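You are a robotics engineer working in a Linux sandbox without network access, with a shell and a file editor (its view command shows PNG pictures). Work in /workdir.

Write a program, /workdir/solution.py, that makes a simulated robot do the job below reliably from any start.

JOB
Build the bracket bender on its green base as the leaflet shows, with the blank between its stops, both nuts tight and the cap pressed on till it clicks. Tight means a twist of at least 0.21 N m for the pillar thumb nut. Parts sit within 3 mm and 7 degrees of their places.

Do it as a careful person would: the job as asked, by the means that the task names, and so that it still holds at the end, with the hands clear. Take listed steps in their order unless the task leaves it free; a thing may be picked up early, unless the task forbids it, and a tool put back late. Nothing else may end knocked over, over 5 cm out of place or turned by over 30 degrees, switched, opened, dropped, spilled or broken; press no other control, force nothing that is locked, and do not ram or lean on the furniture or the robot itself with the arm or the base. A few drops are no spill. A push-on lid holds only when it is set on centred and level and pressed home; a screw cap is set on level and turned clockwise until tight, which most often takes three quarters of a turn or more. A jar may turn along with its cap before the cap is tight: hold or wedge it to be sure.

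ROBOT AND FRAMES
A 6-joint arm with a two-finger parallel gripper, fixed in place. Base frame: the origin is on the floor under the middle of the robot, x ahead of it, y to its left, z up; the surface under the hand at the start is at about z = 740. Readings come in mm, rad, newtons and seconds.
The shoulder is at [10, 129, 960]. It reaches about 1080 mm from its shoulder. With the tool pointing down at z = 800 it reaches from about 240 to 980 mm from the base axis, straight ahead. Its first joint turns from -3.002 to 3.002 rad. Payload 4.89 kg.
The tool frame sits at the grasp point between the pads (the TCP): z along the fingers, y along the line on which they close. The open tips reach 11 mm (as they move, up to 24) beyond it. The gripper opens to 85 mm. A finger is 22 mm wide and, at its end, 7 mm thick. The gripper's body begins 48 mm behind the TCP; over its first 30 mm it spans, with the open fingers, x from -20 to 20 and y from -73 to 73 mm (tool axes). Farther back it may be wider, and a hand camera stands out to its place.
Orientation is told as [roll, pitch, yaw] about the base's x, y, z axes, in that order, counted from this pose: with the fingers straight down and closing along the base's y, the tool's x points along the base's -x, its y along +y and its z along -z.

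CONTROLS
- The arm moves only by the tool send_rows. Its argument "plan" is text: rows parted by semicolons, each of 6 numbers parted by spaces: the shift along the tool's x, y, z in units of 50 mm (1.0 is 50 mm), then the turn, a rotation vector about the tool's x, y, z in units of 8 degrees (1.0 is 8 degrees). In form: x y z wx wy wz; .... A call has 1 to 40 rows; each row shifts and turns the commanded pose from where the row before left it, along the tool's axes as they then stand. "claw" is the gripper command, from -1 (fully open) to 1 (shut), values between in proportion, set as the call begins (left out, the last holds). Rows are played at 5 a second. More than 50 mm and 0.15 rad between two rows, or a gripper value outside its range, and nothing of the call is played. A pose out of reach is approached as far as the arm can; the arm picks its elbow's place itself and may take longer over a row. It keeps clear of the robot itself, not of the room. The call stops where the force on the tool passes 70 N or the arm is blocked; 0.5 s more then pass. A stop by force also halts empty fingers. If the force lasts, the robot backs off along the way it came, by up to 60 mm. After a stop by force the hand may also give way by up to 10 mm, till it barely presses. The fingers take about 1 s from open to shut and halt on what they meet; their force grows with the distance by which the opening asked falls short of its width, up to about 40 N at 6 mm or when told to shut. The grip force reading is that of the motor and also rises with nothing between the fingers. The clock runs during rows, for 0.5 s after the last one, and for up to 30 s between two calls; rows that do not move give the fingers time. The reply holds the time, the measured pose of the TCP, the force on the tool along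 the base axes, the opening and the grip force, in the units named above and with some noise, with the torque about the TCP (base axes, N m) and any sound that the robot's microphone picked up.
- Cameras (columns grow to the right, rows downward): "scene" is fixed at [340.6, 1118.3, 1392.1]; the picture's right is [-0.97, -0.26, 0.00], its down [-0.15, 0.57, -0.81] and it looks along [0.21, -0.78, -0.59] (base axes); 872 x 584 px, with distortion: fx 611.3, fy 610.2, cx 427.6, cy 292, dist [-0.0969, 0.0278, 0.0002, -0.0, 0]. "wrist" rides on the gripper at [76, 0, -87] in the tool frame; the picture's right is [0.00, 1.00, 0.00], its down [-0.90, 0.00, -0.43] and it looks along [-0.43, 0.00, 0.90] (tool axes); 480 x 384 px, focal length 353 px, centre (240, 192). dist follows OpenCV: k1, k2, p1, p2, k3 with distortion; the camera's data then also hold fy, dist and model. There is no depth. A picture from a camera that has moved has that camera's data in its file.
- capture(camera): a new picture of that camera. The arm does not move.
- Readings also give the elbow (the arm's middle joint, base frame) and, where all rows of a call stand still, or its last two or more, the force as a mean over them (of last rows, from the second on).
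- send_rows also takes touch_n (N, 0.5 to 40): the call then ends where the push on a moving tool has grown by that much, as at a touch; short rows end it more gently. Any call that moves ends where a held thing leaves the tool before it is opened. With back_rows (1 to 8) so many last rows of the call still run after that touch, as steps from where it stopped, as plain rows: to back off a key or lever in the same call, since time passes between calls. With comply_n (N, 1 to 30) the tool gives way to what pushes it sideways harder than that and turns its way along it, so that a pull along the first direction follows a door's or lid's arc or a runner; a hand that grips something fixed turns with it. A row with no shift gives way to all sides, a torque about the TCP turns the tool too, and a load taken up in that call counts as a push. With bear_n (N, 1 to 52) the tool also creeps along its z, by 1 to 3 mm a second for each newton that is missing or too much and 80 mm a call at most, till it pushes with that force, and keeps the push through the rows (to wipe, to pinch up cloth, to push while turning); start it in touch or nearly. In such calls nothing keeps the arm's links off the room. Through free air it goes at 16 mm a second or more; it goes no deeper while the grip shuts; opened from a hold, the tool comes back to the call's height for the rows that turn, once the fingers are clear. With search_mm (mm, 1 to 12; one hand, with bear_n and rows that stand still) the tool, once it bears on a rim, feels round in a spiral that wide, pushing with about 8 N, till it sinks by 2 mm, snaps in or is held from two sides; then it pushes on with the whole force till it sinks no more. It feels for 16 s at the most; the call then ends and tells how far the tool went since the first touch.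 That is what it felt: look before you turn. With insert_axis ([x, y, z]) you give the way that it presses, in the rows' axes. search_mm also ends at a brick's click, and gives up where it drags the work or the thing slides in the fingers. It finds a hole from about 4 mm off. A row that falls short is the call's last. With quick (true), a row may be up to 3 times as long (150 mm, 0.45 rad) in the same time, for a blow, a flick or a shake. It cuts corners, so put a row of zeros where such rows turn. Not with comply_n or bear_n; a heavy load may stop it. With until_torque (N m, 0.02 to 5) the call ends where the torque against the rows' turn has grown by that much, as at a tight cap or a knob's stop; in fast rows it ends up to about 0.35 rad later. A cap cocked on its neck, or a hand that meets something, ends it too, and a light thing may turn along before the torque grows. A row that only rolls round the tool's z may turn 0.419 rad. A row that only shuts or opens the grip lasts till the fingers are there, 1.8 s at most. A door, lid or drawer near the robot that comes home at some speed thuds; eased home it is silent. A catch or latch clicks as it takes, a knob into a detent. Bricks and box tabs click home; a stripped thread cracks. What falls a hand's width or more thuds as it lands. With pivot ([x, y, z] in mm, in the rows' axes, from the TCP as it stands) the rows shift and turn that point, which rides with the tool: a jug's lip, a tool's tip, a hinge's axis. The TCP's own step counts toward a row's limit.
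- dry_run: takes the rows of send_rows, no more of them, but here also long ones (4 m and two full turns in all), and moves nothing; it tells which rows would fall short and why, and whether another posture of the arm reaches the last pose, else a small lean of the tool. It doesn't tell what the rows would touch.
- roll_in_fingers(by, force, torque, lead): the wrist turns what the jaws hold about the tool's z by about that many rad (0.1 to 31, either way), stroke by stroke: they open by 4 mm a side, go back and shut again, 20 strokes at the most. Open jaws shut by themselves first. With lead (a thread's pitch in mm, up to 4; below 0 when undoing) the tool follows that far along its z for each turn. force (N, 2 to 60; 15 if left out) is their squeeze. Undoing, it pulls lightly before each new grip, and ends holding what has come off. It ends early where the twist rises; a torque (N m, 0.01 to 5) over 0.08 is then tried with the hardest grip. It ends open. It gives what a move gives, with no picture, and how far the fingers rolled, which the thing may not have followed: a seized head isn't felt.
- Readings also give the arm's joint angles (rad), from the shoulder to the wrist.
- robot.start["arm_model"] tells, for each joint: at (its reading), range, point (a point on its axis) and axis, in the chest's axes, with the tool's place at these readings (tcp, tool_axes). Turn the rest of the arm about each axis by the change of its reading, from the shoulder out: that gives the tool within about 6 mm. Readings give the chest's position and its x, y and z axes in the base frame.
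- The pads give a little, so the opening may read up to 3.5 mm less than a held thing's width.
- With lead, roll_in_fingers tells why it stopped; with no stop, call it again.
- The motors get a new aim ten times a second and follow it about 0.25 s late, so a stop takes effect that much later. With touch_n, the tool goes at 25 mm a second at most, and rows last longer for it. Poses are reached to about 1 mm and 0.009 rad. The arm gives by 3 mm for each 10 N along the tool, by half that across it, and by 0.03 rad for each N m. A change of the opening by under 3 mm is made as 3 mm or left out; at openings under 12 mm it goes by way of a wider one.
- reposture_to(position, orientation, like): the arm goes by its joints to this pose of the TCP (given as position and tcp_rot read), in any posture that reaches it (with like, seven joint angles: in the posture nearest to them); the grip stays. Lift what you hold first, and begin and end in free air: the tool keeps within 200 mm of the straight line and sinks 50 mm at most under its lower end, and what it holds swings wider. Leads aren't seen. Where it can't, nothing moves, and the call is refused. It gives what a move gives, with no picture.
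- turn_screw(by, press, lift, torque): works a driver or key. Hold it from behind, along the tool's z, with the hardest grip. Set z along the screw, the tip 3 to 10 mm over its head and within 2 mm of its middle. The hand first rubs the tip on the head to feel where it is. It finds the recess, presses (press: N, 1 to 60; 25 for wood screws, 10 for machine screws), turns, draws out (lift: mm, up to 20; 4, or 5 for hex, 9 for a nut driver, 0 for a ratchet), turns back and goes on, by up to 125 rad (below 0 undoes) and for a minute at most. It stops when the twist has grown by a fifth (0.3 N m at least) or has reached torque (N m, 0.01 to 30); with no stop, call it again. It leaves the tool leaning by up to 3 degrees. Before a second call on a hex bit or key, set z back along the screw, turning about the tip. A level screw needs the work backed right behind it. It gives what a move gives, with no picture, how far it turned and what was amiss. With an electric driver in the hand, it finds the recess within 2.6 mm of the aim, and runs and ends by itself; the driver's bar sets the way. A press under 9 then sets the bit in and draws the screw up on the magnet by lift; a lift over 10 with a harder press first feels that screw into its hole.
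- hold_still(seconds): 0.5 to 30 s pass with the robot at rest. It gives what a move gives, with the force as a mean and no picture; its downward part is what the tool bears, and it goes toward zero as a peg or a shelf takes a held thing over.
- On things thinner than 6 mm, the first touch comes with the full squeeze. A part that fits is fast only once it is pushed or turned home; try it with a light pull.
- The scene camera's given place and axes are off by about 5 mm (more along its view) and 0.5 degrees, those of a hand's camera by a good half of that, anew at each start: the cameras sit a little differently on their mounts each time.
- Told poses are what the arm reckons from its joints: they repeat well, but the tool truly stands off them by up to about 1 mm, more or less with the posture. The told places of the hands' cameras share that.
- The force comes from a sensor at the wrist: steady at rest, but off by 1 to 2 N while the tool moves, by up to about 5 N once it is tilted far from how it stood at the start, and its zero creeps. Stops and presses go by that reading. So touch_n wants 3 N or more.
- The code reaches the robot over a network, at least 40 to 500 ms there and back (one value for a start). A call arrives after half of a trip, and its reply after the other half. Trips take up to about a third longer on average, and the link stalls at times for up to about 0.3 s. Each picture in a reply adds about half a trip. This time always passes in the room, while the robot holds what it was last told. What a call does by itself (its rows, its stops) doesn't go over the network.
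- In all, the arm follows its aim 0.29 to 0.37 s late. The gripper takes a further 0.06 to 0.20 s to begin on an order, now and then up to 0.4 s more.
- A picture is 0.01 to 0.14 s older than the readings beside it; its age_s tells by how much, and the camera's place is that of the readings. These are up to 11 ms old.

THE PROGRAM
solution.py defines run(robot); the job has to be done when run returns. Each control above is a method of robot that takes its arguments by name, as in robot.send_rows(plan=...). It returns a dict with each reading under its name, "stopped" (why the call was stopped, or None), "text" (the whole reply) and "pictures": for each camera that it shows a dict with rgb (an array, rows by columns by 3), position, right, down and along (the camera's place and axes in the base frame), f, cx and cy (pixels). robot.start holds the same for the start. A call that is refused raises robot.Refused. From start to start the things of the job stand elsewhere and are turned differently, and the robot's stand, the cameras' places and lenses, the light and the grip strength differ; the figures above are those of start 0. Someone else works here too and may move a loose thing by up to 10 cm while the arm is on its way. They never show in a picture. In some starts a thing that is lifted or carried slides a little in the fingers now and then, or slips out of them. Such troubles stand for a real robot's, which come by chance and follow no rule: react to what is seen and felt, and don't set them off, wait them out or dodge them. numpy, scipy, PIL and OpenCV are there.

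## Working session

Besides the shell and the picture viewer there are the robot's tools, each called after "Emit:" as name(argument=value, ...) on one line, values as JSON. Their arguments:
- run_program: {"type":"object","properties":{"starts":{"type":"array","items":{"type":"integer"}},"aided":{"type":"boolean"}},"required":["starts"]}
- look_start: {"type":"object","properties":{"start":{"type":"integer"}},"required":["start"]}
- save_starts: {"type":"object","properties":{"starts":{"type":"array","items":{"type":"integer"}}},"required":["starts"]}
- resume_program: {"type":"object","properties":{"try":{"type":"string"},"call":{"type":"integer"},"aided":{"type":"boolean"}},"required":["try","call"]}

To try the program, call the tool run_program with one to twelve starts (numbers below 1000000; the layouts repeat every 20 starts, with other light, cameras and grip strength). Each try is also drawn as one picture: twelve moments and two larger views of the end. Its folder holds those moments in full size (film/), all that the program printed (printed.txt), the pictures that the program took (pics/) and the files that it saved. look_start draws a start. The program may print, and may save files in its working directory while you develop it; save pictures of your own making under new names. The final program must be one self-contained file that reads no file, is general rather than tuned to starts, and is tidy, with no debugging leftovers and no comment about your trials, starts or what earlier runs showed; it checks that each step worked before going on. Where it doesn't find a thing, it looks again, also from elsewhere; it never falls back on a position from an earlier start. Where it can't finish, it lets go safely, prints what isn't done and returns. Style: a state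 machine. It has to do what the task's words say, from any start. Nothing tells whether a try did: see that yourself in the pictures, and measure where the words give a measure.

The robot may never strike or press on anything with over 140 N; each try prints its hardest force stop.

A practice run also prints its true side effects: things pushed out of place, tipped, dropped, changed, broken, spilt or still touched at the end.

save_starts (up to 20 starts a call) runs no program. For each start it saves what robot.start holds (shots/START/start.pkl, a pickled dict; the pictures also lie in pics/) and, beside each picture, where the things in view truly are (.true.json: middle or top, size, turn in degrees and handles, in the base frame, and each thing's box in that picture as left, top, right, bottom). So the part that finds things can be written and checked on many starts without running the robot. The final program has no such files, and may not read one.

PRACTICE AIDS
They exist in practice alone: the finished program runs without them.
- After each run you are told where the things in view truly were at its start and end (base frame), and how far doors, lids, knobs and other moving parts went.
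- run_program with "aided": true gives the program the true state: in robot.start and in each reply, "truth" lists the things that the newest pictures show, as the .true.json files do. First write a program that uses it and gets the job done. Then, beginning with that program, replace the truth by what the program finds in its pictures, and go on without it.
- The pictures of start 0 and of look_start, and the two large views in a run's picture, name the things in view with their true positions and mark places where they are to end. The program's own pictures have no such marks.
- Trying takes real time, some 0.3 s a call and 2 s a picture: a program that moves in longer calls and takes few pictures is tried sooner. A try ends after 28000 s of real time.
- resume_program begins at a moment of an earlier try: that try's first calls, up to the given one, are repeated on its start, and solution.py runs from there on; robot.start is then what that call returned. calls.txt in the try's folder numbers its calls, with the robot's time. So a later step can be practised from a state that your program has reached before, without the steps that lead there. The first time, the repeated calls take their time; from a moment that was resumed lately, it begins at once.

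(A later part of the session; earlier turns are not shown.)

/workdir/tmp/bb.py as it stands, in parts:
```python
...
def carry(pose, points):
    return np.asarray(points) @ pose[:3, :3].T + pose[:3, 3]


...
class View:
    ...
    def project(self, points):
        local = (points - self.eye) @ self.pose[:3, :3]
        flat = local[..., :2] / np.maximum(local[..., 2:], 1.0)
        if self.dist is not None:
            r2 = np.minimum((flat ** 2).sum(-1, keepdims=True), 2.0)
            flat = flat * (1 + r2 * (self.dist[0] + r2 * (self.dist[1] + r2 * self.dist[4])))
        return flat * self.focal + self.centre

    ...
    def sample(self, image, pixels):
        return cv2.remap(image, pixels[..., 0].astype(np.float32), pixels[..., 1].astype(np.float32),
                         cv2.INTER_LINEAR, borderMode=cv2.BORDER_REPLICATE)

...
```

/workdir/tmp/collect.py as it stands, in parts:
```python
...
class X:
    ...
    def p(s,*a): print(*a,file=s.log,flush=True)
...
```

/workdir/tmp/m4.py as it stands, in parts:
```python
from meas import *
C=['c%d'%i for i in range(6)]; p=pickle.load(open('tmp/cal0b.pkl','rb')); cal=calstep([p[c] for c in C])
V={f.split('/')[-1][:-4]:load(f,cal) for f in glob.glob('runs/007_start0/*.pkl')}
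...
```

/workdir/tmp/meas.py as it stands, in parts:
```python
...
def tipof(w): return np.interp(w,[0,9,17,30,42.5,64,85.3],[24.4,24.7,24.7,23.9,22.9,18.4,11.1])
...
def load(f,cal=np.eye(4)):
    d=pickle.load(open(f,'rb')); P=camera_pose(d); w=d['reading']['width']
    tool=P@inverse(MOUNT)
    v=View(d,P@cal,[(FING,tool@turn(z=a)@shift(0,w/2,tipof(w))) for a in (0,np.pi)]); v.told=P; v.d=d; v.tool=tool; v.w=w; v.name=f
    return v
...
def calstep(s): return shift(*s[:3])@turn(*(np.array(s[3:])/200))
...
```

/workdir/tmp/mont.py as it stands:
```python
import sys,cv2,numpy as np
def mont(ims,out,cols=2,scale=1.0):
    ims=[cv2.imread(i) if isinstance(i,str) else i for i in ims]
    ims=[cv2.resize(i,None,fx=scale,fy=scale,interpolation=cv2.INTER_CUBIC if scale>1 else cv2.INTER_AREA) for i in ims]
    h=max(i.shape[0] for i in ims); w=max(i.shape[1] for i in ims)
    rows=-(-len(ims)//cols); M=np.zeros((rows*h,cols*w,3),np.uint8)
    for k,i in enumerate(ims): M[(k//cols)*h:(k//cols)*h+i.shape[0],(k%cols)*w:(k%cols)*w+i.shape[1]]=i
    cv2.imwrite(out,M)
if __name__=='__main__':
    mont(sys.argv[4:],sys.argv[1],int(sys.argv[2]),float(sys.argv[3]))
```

View /workdir/tmp/a.png

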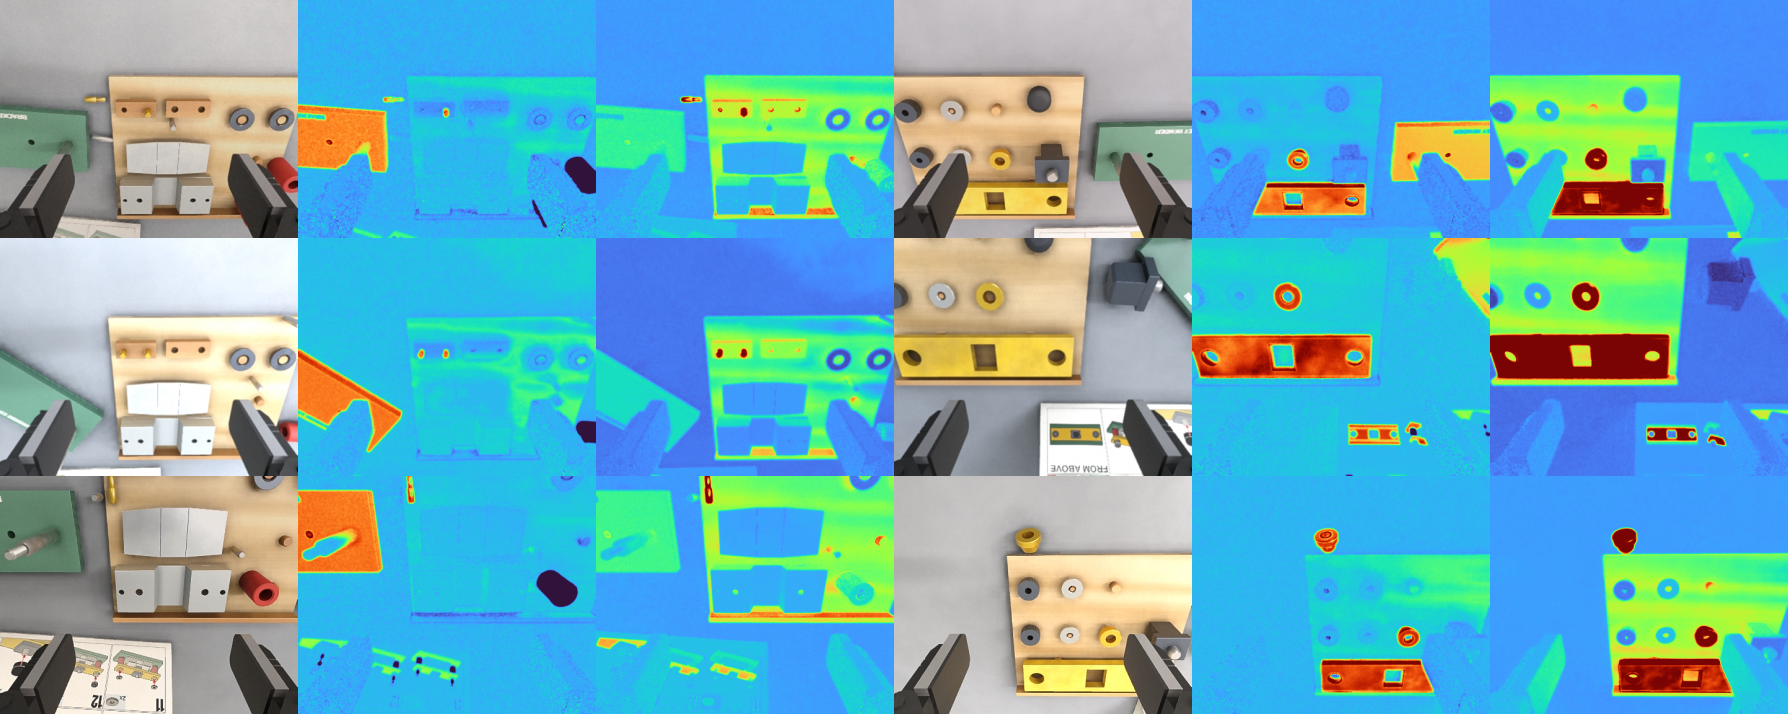

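```bash
cd /workdir
python3 - <<'E'
import sys; sys.path.insert(0,'tmp')
from meas import *
C=['c%d'%i for i in range(6)]; p=pickle.load(open('tmp/cal0b.pkl','rb')); cal=calstep([p[c] for c in C])
ims=[]
for f in ('claw2','claw4'):
  v=load(f'runs/005_start0/{f}.pkl',cal)
  for X in (7,):
    k=7;gy,gz=np.meshgrid(np.arange(-5,45,1/k),np.arange(5,-70,-1/k))
    P=np.dstack([gy*0+X-0.5,gy+v.w/2-0.14,gz+tipof(v.w)-0.8])
    im=v.sample(v.rgb,v.project(carry(v.tool,P)))[:,:,::-1].astype(float); im=(255*(im/255)**0.6).astype(np.uint8).copy()
    for y in range(0,45,5):
        cv2.putText(im,str(y),(int((y+5)*k),10),0,.3,(0,0,255))
        for z in range(0,-70,-5): cv2.drawMarker(im,(int((y+5)*k),int((5-z)*k)),(255,0,0),0,4)
    for z in range(0,-70,-10): cv2.putText(im,str(z),(0,int((5-z)*k)),0,.3,(0,0,255))
    ims.append(im)
d=pickle.load(open('runs/005_start0/sc2.pkl','rb')); ims.append(cv2.resize(d['rgb'][205:340,372:540,::-1],None,fx=3.8,fy=3.8,interpolation=cv2.INTER_CUBIC))
cv2.imwrite('tmp/a.png',np.hstack([i[:510] for i in ims]))
E
```

```text
(no output)
```

```bash
cd /workdir; ls; ls src tmp runs; wc -l src/*
```

```text
build.sh
pics
runs
shots
solution.py
src
start0
tmp
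runs:
002_start1
003_start0
004_start0
005_start0
006_start20
006_start21
006_start26
006_start36
007_start0

src:
00_head.py
10_shapes.py
20_kit.py
30_view.py

tmp:
a.png
b.png
bb.py
boards.pkl
cal0.pkl
cal0b.pkl
col.py
collect.py
m0.jpg
m1.jpg
m1.py
m2.jpg
m2.py
m3.jpg
m3.py
m4.jpg
m4.py
m5.py
meas.py
mont.py
mw.jpg
survey.py
survey.txt
x.pkl
xlib.py
   77 src/00_head.py
  160 src/10_shapes.py
   89 src/20_kit.py
  100 src/30_view.py
  426 total
```

```bash
cd /workdir; cat src/00_head.py src/10_shapes.py
```

```text
"""Builds the bracket bender as its leaflet shows.

Units are mm, rad and N. A pose is a 4 x 4 matrix in the robot's base frame.
Things are found by laying the edges of their drawings over the pictures.
"""
import itertools

import cv2
import numpy as np
from scipy.spatial.transform import Rotation

cv2.setNumThreads(1)

# ---------------------------------------------------------------- geometry

UP = np.array([0.0, 0.0, 1.0])
DOWN = np.diag([-1.0, 1.0, -1.0, 1.0])


def shift(x=0.0, y=0.0, z=0.0):
    pose = np.eye(4)
    pose[:3, 3] = x, y, z
    return pose


def turn(x=0.0, y=0.0, z=0.0):
    """The pose of a turn by this rotation vector."""
    pose = np.eye(4)
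    pose[:3, :3] = cv2.Rodrigues(np.array([x, y, z], float))[0]
    return pose


def inverse(pose):
    back = np.eye(4)
    back[:3, :3] = pose[:3, :3].T
    back[:3, 3] = -pose[:3, :3].T @ pose[:3, 3]
    return back


def carry(pose, points):
    return np.asarray(points) @ pose[:3, :3].T + pose[:3, 3]


def rotvec(pose):
    return Rotation.from_matrix(pose[:3, :3]).as_rotvec()


def unit(v):
    return v / (np.linalg.norm(v, axis=-1, keepdims=True) + 1e-12)


def wrap(angle, period=2 * np.pi):
    return (angle + period / 2) % period - period / 2


def heading(pose, axis=0):
    return np.arctan2(pose[1, axis], pose[0, axis])


def lean(pose):
    """The angle between a pose's z axis and the vertical."""
    return np.arccos(np.clip(pose[2, 2], -1, 1))


def apart(a, b):
    """The level distance between two poses."""
    return np.linalg.norm(a[:2, 3] - b[:2, 3])


def nudged(pose, step, about):
    """The pose after a shift and a turn about a point, both along the base axes."""
    return shift(*(about + step[:3])) @ turn(*step[3:]) @ shift(*-about) @ pose


def hand_down(x, y, z, yaw=0.0):
    return shift(x, y, z) @ turn(z=yaw) @ DOWN


# ---------------------------------------------------------------- shapes

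class Round:
    """An upright cylinder or cone frustum."""

    def __init__(self, radius, z0, z1, top=None, x=0.0, y=0.0):
        self.r0, self.r1 = radius, radius if top is None else top
        self.z0, self.z1, self.x, self.y = z0, z1, x, y

    def distance(self, p):
        z = p[..., 2]
        radius = self.r0
        if self.r1 != self.r0:
            radius = np.interp(z, (self.z0, self.z1), (self.r0, self.r1))
        side = np.hypot(p[..., 0] - self.x, p[..., 1] - self.y) - radius
        return np.maximum(side, np.maximum(self.z0 - z, z - self.z1))

    def rim(self, radius, z, count):
        a = np.arange(count) * 2 * np.pi / count
        return (np.c_[self.x + radius * np.cos(a), self.y + radius * np.sin(a), np.full(count, z)],
                np.c_[-np.sin(a), np.cos(a), np.zeros(count)])

    def edges(self):
        return [self.rim(r, z, int(14 + 2 * r)) for r, z in ((self.r0, self.z0), (self.r1, self.z1))]

    def outline(self, eye):
        """Points on the two lines along which the wall turns away from the eye."""
        dx, dy = eye[0] - self.x, eye[1] - self.y
        far = np.hypot(dx, dy)
        if self.r0 != self.r1 or far < 1.05 * self.r0 or self.z1 - self.z0 < 3:
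            return np.zeros((0, 3))
        z = spread(self.z0, self.z1, 2.0)
        a = np.repeat(np.arctan2(dy, dx) + np.arccos(self.r0 / far) * np.array([-1, 1]), len(z))
        return np.c_[self.x + self.r0 * np.cos(a), self.y + self.r0 * np.sin(a), np.tile(z, 2)]

    def skin(self):
        count = int(8 + self.r0)
        rings = [(np.interp(z, (self.z0, self.z1), (self.r0, self.r1)), z) for z in spread(self.z0, self.z1, 5.0)]
        for radius, z in ((self.r0, self.z0), (self.r1, self.z1)):
            rings += [(r, z) for r in spread(0, radius, 2.5)]
        return np.vstack([self.rim(r, z, count)[0] for r, z in rings])


class Prism:
    """An upright prism over a convex outline, given anticlockwise."""

    def __init__(self, corners, z0, z1):
        self.corners, self.z0, self.z1 = np.array(corners, float), z0, z1
        along = unit(np.roll(self.corners, -1, 0) - self.corners)
        self.normals = np.c_[along[:, 1], -along[:, 0]]
        self.offsets = (self.normals * self.corners).sum(1)

    def distance(self, p):
        far = np.maximum(self.z0 - p[..., 2], p[..., 2] - self.z1)
        for (nx, ny), offset in zip(self.normals, self.offsets):
            far = np.maximum(far, p[..., 0] * nx + p[..., 1] * ny - offset)
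        return far

    def edges(self):
        lines = []
        for a, b in zip(self.corners, np.roll(self.corners, -1, 0)):
            lines += [([*a, self.z0], [*b, self.z0]), ([*a, self.z1], [*b, self.z1]), ([*a, self.z0], [*a, self.z1])]
        found = []
        for a, b in np.array(lines):
            length = np.linalg.norm(b - a)
            if length > 3:
                s = spread(0, length, 2.0 + length / 50)
                found.append((a + np.outer(s, unit(b - a)), np.tile(unit(b - a), (len(s), 1))))
        return found

    def outline(self, eye):
        return np.zeros((0, 3))

    def skin(self):
        low, high = self.corners.min(0), self.corners.max(0)
        gap = 3.0 + (high - low).max() / 20
        grid = list(itertools.product(spread(low[0], high[0], gap), spread(low[1], high[1], gap)))
        points = [[*q, z] for q in grid for z in (self.z0, self.z1)]
        for a, b in zip(self.corners, np.roll(self.corners, -1, 0)):
            points += [[*(a + s * unit(b - a)), z] for s in spread(0, np.linalg.norm(b - a), gap)
                       for z in spread(self.z0, self.z1, gap)]
        return np.array(points)


def spread(low, high, gap):
    """The middles of about gap-long pieces of a range."""
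    count = max(1, int(round((high - low) / gap)))
    return low + (np.arange(count) + 0.5) * (high - low) / count


def block(x0, x1, y0, y1, z0, z1):
    return Prism([(x0, y0), (x1, y0), (x1, y1), (x0, y1)], z0, z1)


def slab(length, width, z0, z1):
    return block(-length / 2, length / 2, -width / 2, width / 2, z0, z1)


def turned(profile, x=0.0, y=0.0):
    """The frusta of a lathe part whose (radius, height) corners are listed from the foot up."""
    return [Round(r0, z0, z1, r1, x, y) for (r0, z0), (r1, z1) in zip(profile, profile[1:]) if z1 > z0]


class Shape:
    """Solids less cuts, with sample points on its creases and on its skin."""

    def __init__(self, solids, cuts=()):
        self.solids, self.cuts = list(solids), list(cuts)
        pieces = self.solids + self.cuts
        points, tangents = map(np.vstack, zip(*(edge for piece in pieces for edge in piece.edges())))
        first = np.unique(np.round(points, 2) + 0.0, axis=0, return_index=True)[1]
        points, tangents = points[first], tangents[first]
        u = unit(np.cross(tangents, [0.31, 0.52, 0.8]))
        v = np.cross(tangents, u)
        a = np.linspace(0, 2 * np.pi, 48, endpoint=False)[:, None, None]
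        filled = (self.distance(points + 0.15 * (u * np.cos(a) + v * np.sin(a))) < 0).mean(0)
        crease = (filled > 0.1) & (filled < 0.9) & (abs(filled - 0.5) > 0.07)
        self.points, self.tangents = points[crease], tangents[crease]
        skin = np.vstack([piece.skin() for piece in self.solids])
        around = self.distance(skin + 0.2 * np.vstack([np.eye(3), -np.eye(3)])[:, None])
        self.skin = skin[(around.max(0) > 0) & (around.min(0) < 0)]
        self.hull = np.vstack([self.points, self.skin])
        self.low, self.high = self.hull.min(0), self.hull.max(0)
        self.middle = (self.low + self.high) / 2
        self.size = np.linalg.norm(self.hull - self.middle, axis=1).max()

    def distance(self, p):
        """About how far the points lie outside the shape; below zero inside."""
        far = self.solids[0].distance(p)
        for solid in self.solids[1:]:
            far = np.minimum(far, solid.distance(p))
        for cut in self.cuts:
            far = np.maximum(far, -cut.distance(p))
        return far

    def hides(self, points, eye):
        """Which of the points this shape hides from the eye (all in the shape's own frame)."""
        rays = unit(eye - points)
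        with np.errstate(divide="ignore", invalid="ignore"):
            a, b = (self.low - points) / rays, (self.high - points) / rays
        enter = np.maximum(np.nanmax(np.minimum(a, b), 1), 0.5)
        leave = np.minimum(np.nanmin(np.maximum(a, b), 1), np.linalg.norm(eye - points, axis=1))
        hidden = np.zeros(len(points), bool)
        crossing = leave > enter
        if crossing.any():
            share = np.linspace(0.01, 1, 20)[:, None] ** 1.6
            depth = enter[crossing] + share * (leave - enter)[crossing]
            hidden[crossing] = (self.distance(points[crossing] + depth[..., None] * rays[crossing]) < -0.04).any(0)
        return hidden

    def edges(self, eye):
        """The creases and outlines that face the eye: points and their tangents."""
        outline = np.vstack([solid.outline(eye) for solid in self.solids])
        outline = outline[self.distance(outline) > -0.05]
        points = np.vstack([self.points, outline])
        tangents = np.vstack([self.tangents, np.tile(UP, (len(outline), 1))])
        seen = ~self.hides(points, eye)
        return points[seen], tangents[seen]
```

```bash
cd /workdir; cat src/20_kit.py src/30_view.py; cat build.sh
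```

```text
# ---------------------------------------------------------------- drawings

TABLE_Z = 740.0
BOARD_TOP = 8.8
PILLAR_X, DOWEL_X, STOP_X = 90.0, 40.0, 61.4
SHOULDER, PILLAR_TOP = 70.0, 90.0
BOTH = (-1, 1)


def ring(outer, bore, height):
    return Shape([Round(outer, 0, height)], [Round(bore, 0, height)])


def pillar(x):
    return turned([(6.9, 0), (6.9, SHOULDER - 1.6), (5.8, SHOULDER), (4, SHOULDER),
                   (4, PILLAR_TOP - 1.2), (3, PILLAR_TOP)], x)


def board(*fixtures):
    return [slab(250, 230, 0, BOARD_TOP), block(-125, 125, 107, 115, BOARD_TOP, 24), *fixtures]


def peg(x, y, radius, height):
    return Round(radius, BOARD_TOP, BOARD_TOP + height, x=x, y=y)


BASE = Shape([slab(229.6, 91.8, -18, 0), *pillar(-PILLAR_X), *pillar(PILLAR_X)],
             [Round(4.1, -15, 0, x=s * DOWEL_X) for s in BOTH])
DIE_BOARD = Shape(
    board(block(-2, 54, -88, -66, BOARD_TOP, 23), block(66, 116, -88, -66, BOARD_TOP, 23),
          block(14, 22, -22, 18, BOARD_TOP, 20.8), block(74, 82, -22, 18, BOARD_TOP, 20.8),
          peg(-98, -62.5, 10.5, 8), peg(-46, -62.5, 10.5, 8), peg(-85, 7, 5.5, 11), peg(-85, 65, 5.5, 11)),
    [Round(r, BOARD_TOP + 1, 23, x=x, y=-77) for r, x in ((4.4, 9), (4.4, 43), (3.5, 76), (3.5, 106))])
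PUNCH_BOARD = Shape(
    board(block(-60, -51, 41, 102, BOARD_TOP, 16.8), block(51, 60, 41, 102, BOARD_TOP, 16.8),
          peg(-14, -75, 6, 11), peg(-14, -3, 6, 11), peg(42, -75, 9, 8), peg(42, -3, 9, 8)))
PAD = Shape([Prism([(-11, -37.5), (11, -37.5), (11, -4), (7, 0), (-7, 0), (-11, -4)], 0, 6.7)])


class Kind:
    """A kind of part: its drawing (foot at z = 0), its colour, and how it rests and is held.

    band: the heights between which the pads hold it; widths: its width for each
    direction in which the pads may close; period: the turn after which it looks the same;
    rests: the leans at which it can lie; racks: foot heights at which the boards offer it.
    """

    def __init__(self, name, count, colour, shape, band, widths, period=0.0, rests=(), racks=()):
        self.name, self.count, self.colour, self.shape = name, count, colour, shape
        self.band, self.widths, self.period = band, widths, period
        self.rests, self.racks = np.radians(rests), racks
        self.height = shape.high[2]


DOWEL = Kind("dowel", 2, "steel", Shape(turned([(2.9, 0), (4, 1.4), (4, 28.6), (2.9, 30)])),
             (17, 30), [8], rests=[90], racks=[BOARD_TOP + 1])
DIE = Kind("die", 1, "steel",
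           Shape([block(16.4, 68, -28, 28, 0, 24), block(-68, -16.4, -28, 28, 0, 24), slab(40, 56, 0, 8.8)],
                 [Round(4.2, 0, 24, x=s * DOWEL_X) for s in BOTH] + [Round(3.1, 11, 24, x=s * STOP_X) for s in BOTH]),
           (1.5, 8.8), [56], np.pi)
STOP = Kind("stop", 2, "brass", Shape(turned([(1.8, 0), (3, 1.5), (3, 12), (3.9, 12), (3.9, 25.2), (2.8, 27)])),
            (15, 27), [7.8], rests=[90, 180], racks=[11])
BLANK = Kind("blank", 1, "steel",
             Shape([Prism([(57, -23.6), (57, 23.6), (16, 27), (-16, 27),
                           (-57, 23.6), (-57, -23.6), (-16, -27), (16, -27)], 0, 1.5)]),
             (-5, 1.5), [54], np.pi, racks=[20.8])
SEAT = Kind("seat", 2, "dark", ring(15.9, 7.6, 4.8), (-1.5, 4.8), [32], racks=[16.8])
SPRING = Kind("spring", 2, "red",
              Shape(turned([(13.3, 0), (14.4, 1.2), (14.4, 43.4), (13.3, 44.6)]), [Round(7.4, 0, 44.6)]),
              (28, 44.6), [28.8], rests=[90])
PLATE = Kind("plate", 1, "brass",
             Shape([slab(219.8, 54, 0, 11.8)], [slab(29.4, 32.2, 0, 11.8)]
                   + [Round(11.3, 0, 11.8, x=s * PILLAR_X) for s in BOTH]),
             (-1, 11.8), [54], np.pi, racks=[16.8])
BUSH = Kind("bush", 2, "brass",
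            Shape(turned([(9.3, 0), (10.8, 2.2), (10.8, 12), (15, 12), (15, 19.5)]), [Round(7.2, 0, 19.5)]),
            (13, 19.5), [30], rests=[65, 180])
PUNCH = Kind("punch", 1, "dark",
             Shape([slab(28.8, 31.6, 0, 33), slab(43.8, 35.6, 33, 42.2),
                    *turned([(6.8, 42.2), (6.8, 52.6), (5.6, 54)])]),
             (34.2, 42.2), [35.6, 43.8], np.pi, rests=[82])
WASHER = Kind("washer", 2, "steel", ring(13.9, 4.3, 3.6), (0, 3.6), [28], racks=[16.8])
NUT = Kind("nut", 2, "dark", Shape([Round(10.5, 0, 4.5), Round(13.8, 4.5, 17.5)], [Round(4.1, 0, 17.5)]),
           (6, 17.5), [28], rests=[90, 180])
CAP = Kind("cap", 1, "dark", Shape(turned([(15.8, 0), (15.8, 17.5), (12, 21)]), [Round(7, 0, 12)]),
           (4, 17.5), [31.6], rests=[90, 180])
KINDS = (DOWEL, DIE, STOP, BLANK, SEAT, SPRING, PLATE, BUSH, PUNCH, WASHER, NUT, CAP)


# ---------------------------------------------------------------- pictures

def camera_pose(picture):
    pose = shift(*picture["position"])
    u, _, vt = np.linalg.svd(np.array([picture["right"], picture["down"], picture["along"]], float).T)
    pose[:3, :3] = u @ vt
    return pose


class View:
    """A picture with the pose of its camera and the things that stand in its way."""

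    def __init__(self, picture, pose, screens=()):
        self.rgb = np.ascontiguousarray(picture["rgb"])
        self.pose, self.screens = pose, list(screens)
        self.focal = np.array([picture["f"], picture.get("fy", picture["f"])])
        self.centre = np.array([picture["cx"], picture["cy"]]) - 0.5
        self.dist = picture.get("dist")
        self.height, self.width = self.rgb.shape[:2]

    @property
    def eye(self):
        return self.pose[:3, 3]

    def project(self, points):
        local = (points - self.eye) @ self.pose[:3, :3]
        flat = local[..., :2] / np.maximum(local[..., 2:], 1.0)
        if self.dist is not None:
            r2 = np.minimum((flat ** 2).sum(-1, keepdims=True), 2.0)
            flat = flat * (1 + r2 * (self.dist[0] + r2 * (self.dist[1] + r2 * self.dist[4])))
        return flat * self.focal + self.centre

    def on_plane(self, pixels, z):
        """Where the rays through these pixels meet the level plane at height z."""
        flat = bent = (np.asarray(pixels, float) - self.centre) / self.focal
        for _ in range(0 if self.dist is None else 6):
            r2 = (flat ** 2).sum(-1, keepdims=True)
            flat = bent / (1 + r2 * (self.dist[0] + r2 * (self.dist[1] + r2 * self.dist[4])))
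        rays = np.concatenate([flat, np.ones_like(flat[..., :1])], -1) @ self.pose[:3, :3].T
        return self.eye + rays * (z - self.eye[2]) / np.minimum(rays[..., 2:], -0.02)

    def inside(self, pixels, margin=2):
        return ((pixels >= margin) & (pixels <= np.array([self.width, self.height]) - 1 - margin)).all(-1)

    def shows(self, points, others=()):
        """Which of the points lie in the picture with nothing in front of them."""
        seen = self.inside(self.project(points))
        if not seen.any():
            return seen
        middle = points[seen].mean(0)
        size = np.linalg.norm(points[seen] - middle, axis=1).max()
        ray = self.eye - middle
        for shape, pose in itertools.chain(self.screens, others):
            offset = carry(pose, shape.middle) - middle
            off_ray = np.linalg.norm(offset - ray * np.clip(offset @ ray / (ray @ ray), 0, 1))
            if off_ray < size + shape.size and seen.any():
                back = inverse(pose)
                seen[seen] = ~shape.hides(carry(back, points[seen]), carry(back, self.eye))
        return seen

    def sample(self, image, pixels):
        return cv2.remap(image, pixels[..., 0].astype(np.float32), pixels[..., 1].astype(np.float32),
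                         cv2.INTER_LINEAR, borderMode=cv2.BORDER_REPLICATE)

    def edges_of(self, shape, pose, others=()):
        """The visible edge points of a shape, and the edges' normals in the picture."""
        points, tangents = shape.edges(carry(inverse(pose), self.eye))
        points, tangents = carry(pose, points), tangents @ pose[:3, :3].T
        seen = self.shows(points, others)
        points, tangents = points[seen], tangents[seen]
        along = unit(self.project(points + 0.1 * tangents) - self.project(points))
        return points, along[:, ::-1] * [1, -1]

    def find_edges(self, points, normals, reach):
        """How far along each normal the picture's edge lies (px), and how strong it is."""
        offsets = np.arange(-np.ceil(reach) - 1.5, np.ceil(reach) + 1.6, 0.5)
        pixels = self.project(points)[:, None] + offsets[:, None] * normals[:, None]
        along = 0.7 * normals[:, None, ::-1] * [1, -1]
        colour = sum(self.sample(self.rgb, pixels + k * along).astype(np.float32) for k in (-1, 0, 1))
        colour = np.log(colour / 3 + 30)
        slope = np.linalg.norm(colour[:, 3:] - colour[:, :-3], axis=2)
        before, here, after = slope[:, :-2], slope[:, 1:-1], slope[:, 2:]
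        peak = (here > before) & (here >= after)
        where = offsets[2:-3] + 0.25 + 0.25 * (before - after) / np.minimum(before - 2 * here + after, -1e-6) * peak
        merit = peak * here / (here + 0.15) * np.exp(-(where / reach) ** 2) * (abs(where) <= reach)
        rows, best = np.arange(len(points)), merit.argmax(1)
        return where[rows, best], here[rows, best] * (merit[rows, best] > 0)

    def levers(self, points, normals, about):
        """How each edge point moves along its normal (px) per shift and per turn about a point."""
        here = self.project(points)
        pull = np.stack([((self.project(points + 0.05 * e) - here) * normals).sum(1) for e in np.eye(3)], 1) / 0.05
        return np.hstack([pull, np.cross(points - about, pull)])


def trust(miss, strength, reach):
    """The weight of each found edge in a fit."""
    return strength ** 2 / (strength ** 2 + 0.08 ** 2) / (1 + (miss / (0.25 + reach / 4)) ** 2)

#!/bin/bash
cd /workdir; cat src/[0-9]*.py > tmp/bb.py
```

```bash
cd /workdir; cat tmp/meas.py; echo ------; cat tmp/xlib.py; echo ------; cat tmp/collect.py; echo -----; cat tmp/mont.py
```

```text
import sys,pickle,glob; sys.path.insert(0,'tmp')
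from bb import *
from mont import mont
from scipy.spatial import cKDTree
np.set_printoptions(precision=2,suppress=True,linewidth=160)
MOUNT=shift(76,0,-87); MOUNT[:3,:3]=np.array([[0,1,0],[-.9025,0,-.4307],[-.4307,0,.9025]]).T
def tipof(w): return np.interp(w,[0,9,17,30,42.5,64,85.3],[24.4,24.7,24.7,23.9,22.9,18.4,11.1])
FING=Shape([block(-11,11,0,7,-37.5,0),block(-12,12,5,18,-60,-8),block(-20,20,-5,30,-80,-42)])
def load(f,cal=np.eye(4)):
    d=pickle.load(open(f,'rb')); P=camera_pose(d); w=d['reading']['width']
    tool=P@inverse(MOUNT)
    v=View(d,P@cal,[(FING,tool@turn(z=a)@shift(0,w/2,tipof(w))) for a in (0,np.pi)]); v.told=P; v.d=d; v.tool=tool; v.w=w; v.name=f
    return v
def draw(v,things,scale=3,crop=True,size=None):
    pts=[v.project(v.edges_of(s,p)[0]) for s,p in things]; pts=np.vstack(pts)
    im=cv2.resize(v.rgb[:,:,::-1],None,fx=scale,fy=scale,interpolation=cv2.INTER_CUBIC)
    for q in (pts+.5)*scale-.5: cv2.circle(im,(int(round(q[0])),int(round(q[1]))),1,(255,0,255),-1)
    if crop and len(pts):
        lo=np.maximum(((pts.min(0)-8)*scale).astype(int),0); hi=((pts.max(0)+8)*scale).astype(int); im=im[lo[1]:hi[1],lo[0]:hi[0]]
    if size: 
        k=size/max(im.shape[:2]); im=cv2.resize(im,None,fx=k,fy=k,interpolation=cv2.INTER_AREA)
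    return im
def calstep(s): return shift(*s[:3])@turn(*(np.array(s[3:])/200))
def fitp(views,make,par,free,reaches=(6,4,3,2,1.5,1.2,1.2),quiet=False):
    """make(par)->list of (shape,pose); c0..c5 camera offsets"""
    par=dict(par)
    def setcal(p):
        if 'c0' in p:
            for v in views: v.pose=v.told@calstep([p['c%d'%i] for i in range(6)])
    for reach in reaches:
        setcal(par); things=make(par); obs=[]
        for v in views:
            for k,(s,p) in enumerate(things):
                P,N=v.edges_of(s,p)
                if len(P)<3: continue
                m,st=v.find_edges(P,N,reach); obs.append((v,k,P,N,m,trust(m,st,reach)))
        J=[]
        for name in free:
            q=dict(par); q[name]+=0.02; th=make(q) if name[0]!='c' or not name[1:].isdigit() else things; col=[]
            for v,k,P,N,m,w in obs:
                setcal(par); u0=v.project(P); setcal(q); s,p=th[k]
                if th is things: P2=P
                else:
                    P2=carry(p,s.edges(carry(inverse(p),v.eye))[0]); d,i=cKDTree(P2).query(P); P2=np.where(d[:,None]<0.2,P2[i],P)
                col.append(((v.project(P2)-u0)*N).sum(1)/0.02)
            J.append(np.concatenate(col))
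        J=np.array(J).T; m=np.concatenate([o[4] for o in obs]); w=np.concatenate([o[5] for o in obs])
        st=np.linalg.solve(J.T@(J*w[:,None])+0.02*np.eye(len(free)),J.T@(w*m))
        for n,s in zip(free,st): par[n]+=s
    setcal(par)
    if not quiet: print('rms %.2f w %.2f'%(np.sqrt((w*m*m).sum()/w.sum()),w.mean()),' '.join('%s=%.2f'%(n,par[n]) for n in free))
    return par
def pose(p): return shift(p['x'],p['y'],p['z'])@turn(z=p.get('a',0)/100)
------
import numpy as np, pickle, time
from scipy.spatial.transform import Rotation as Rot
R0=np.diag([-1.,1,-1])
def Rof(rpy): return Rot.from_euler('xyz',rpy).as_matrix()@R0
class X:
    def __init__(s,robot):
        s.robot=robot; s.r=robot.start; s.log=open('log.txt','w'); s.n=0
    def p(s,*a): print(*a,file=s.log,flush=True)
    def rows(s,rows,tag='',**kw):
        r=s.robot.send_rows(plan=';'.join(' '.join('%.5f'%v for v in list(np.array(w[:3])/50)+list(np.array(w[3:])/np.radians(8))) for w in rows),**kw); s.r=r
        s.p(tag,r['time_s'],r['position'],r['tcp_rot'],r['ft_force'],r['width'],r['grip_force'],r['joint angles'],r['stopped'])
        return r
    def go(s,p,R,step=40,still=0,**kw):
        r=s.r; p0=np.array(r['position']); Ra=Rof(r['tcp_rot'])
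        d=np.array(p)-p0; w=Rot.from_matrix(Ra.T@R).as_rotvec()
        n=int(max(1,np.ceil(np.linalg.norm(d)/step),np.ceil(np.linalg.norm(w)/0.12)))
        rows=[];Rc=Ra
        for i in range(n):
            rows.append(list(Rc.T@d/n)+list(w/n))
            Rc=Rc@Rot.from_rotvec(w/n).as_matrix()
        return s.rows(rows+[[0]*6]*still,'go %s'%np.round(p,1),**kw)
    def cap(s,name,cam='wrist'):
        r=s.robot.capture(camera=cam); d=r['pictures'][cam]; d['reading']={k:v for k,v in s.r.items() if k not in('pictures','truth')}; d['truth']=r.get('truth')
        pickle.dump(d,open(name+'.pkl','wb')); return d
------
import numpy as np, pickle, time
from scipy.spatial.transform import Rotation as Rot
R0=np.diag([-1.,1,-1])
def Rof(rpy): return Rot.from_euler('xyz',rpy).as_matrix()@R0
class X:
    def __init__(s,robot):
        s.robot=robot; s.r=robot.start; s.log=open('log.txt','w'); s.n=0
    def p(s,*a): print(*a,file=s.log,flush=True)
    def rows(s,rows,tag='',**kw):
        r=s.robot.send_rows(plan=';'.join(' '.join('%.5f'%v for v in list(np.array(w[:3])/50)+list(np.array(w[3:])/np.radians(8))) for w in rows),**kw); s.r=r
        s.p(tag,r['time_s'],r['position'],r['tcp_rot'],r['ft_force'],r['width'],r['grip_force'],r['joint angles'],r['stopped'])
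        return r
    def go(s,p,R,step=40,still=0,**kw):
        r=s.r; p0=np.array(r['position']); Ra=Rof(r['tcp_rot'])
        d=np.array(p)-p0; w=Rot.from_matrix(Ra.T@R).as_rotvec()
        n=int(max(1,np.ceil(np.linalg.norm(d)/step),np.ceil(np.linalg.norm(w)/0.12)))
        rows=[];Rc=Ra
        for i in range(n):
            rows.append(list(Rc.T@d/n)+list(w/n))
            Rc=Rc@Rot.from_rotvec(w/n).as_matrix()
        return s.rows(rows+[[0]*6]*still,'go %s'%np.round(p,1),**kw)
    def cap(s,name,cam='wrist'):
        r=s.robot.capture(camera=cam); d=r['pictures'][cam]; d['reading']={k:v for k,v in s.r.items() if k not in('pictures','truth')}; d['truth']=r.get('truth')
        pickle.dump(d,open(name+'.pkl','wb')); return d
def Rz(a): return Rot.from_euler('z',a).as_matrix()
def run(robot):
    t0=time.time()
    x=X(robot); Z=[0]*6
    T={t['name']:t for t in robot.start['truth']}
    base=np.array(T['bender base']['centre']); die=T['channel die']; pl=T['punch plate']
    def yawof(t):
        a=np.radians(t['yaw']+90); return (a+np.pi/2)%np.pi-np.pi/2
    al=yawof(die); ar=yawof(pl)
    def view(name,p,yaw,pitch=0,rmax=880):
        p=np.array(p,float); r=np.hypot(p[0],p[1])
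        if r>rmax: p[:2]*=rmax/r
        x.go(p,Rof([0,pitch,yaw]),still=1); x.cap(name)
    p=np.array(x.r['position']); x.go([p[0],p[1],1000],Rof([0,0,0]))
    a0=(al+ar)/2
    for i,dy in enumerate([0,1.2,-1.2]):
        view('cal%d'%i,list(base[:2]-Rz(a0)[:2,0]*25)+[900],a0+dy)
    x.go(x.r['position'],Rof([0,0,a0]),claw=0.5,still=3); x.cap('cal3')
    x.go(x.r['position'],Rof([0,0,a0]),claw=-1,still=3)
    cl=np.array(die['centre'])+Rz(al)@[-66,49,0]; cr=np.array(pl['centre'])+Rz(ar)@[-70,0,0]
    for nm,c,a in (('L',cl,al),('R',cr,ar)):
        for i,(u,v) in enumerate([(-110,-75),(30,-75),(30,75),(-110,75)] ):
            q=c+Rz(a)@[u,v,0]; view(nm+'%d'%i,[q[0],q[1],930],a)
        for i,(u,v) in enumerate([(-60,-55),(45,-55),(45,60),(-60,60)] ):
            q=c+Rz(a)@[u,v,0]; view(nm+'c%d'%i,[q[0],q[1],850],a,rmax=920)
        p=x.r['position']; x.go([p[0]*.95,p[1]*.95,950],Rof([0,0,a]))
    x.cap('scene','scene')
    print('wall',t0,time.time()-t0)
-----
import sys,cv2,numpy as np
def mont(ims,out,cols=2,scale=1.0):
    ims=[cv2.imread(i) if isinstance(i,str) else i for i in ims]
    ims=[cv2.resize(i,None,fx=scale,fy=scale,interpolation=cv2.INTER_CUBIC if scale>1 else cv2.INTER_AREA) for i in ims]
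    h=max(i.shape[0] for i in ims); w=max(i.shape[1] for i in ims)
    rows=-(-len(ims)//cols); M=np.zeros((rows*h,cols*w,3),np.uint8)
    for k,i in enumerate(ims): M[(k//cols)*h:(k//cols)*h+i.shape[0],(k%cols)*w:(k%cols)*w+i.shape[1]]=i
    cv2.imwrite(out,M)
if __name__=='__main__':
    mont(sys.argv[4:],sys.argv[1],int(sys.argv[2]),float(sys.argv[3]))
```

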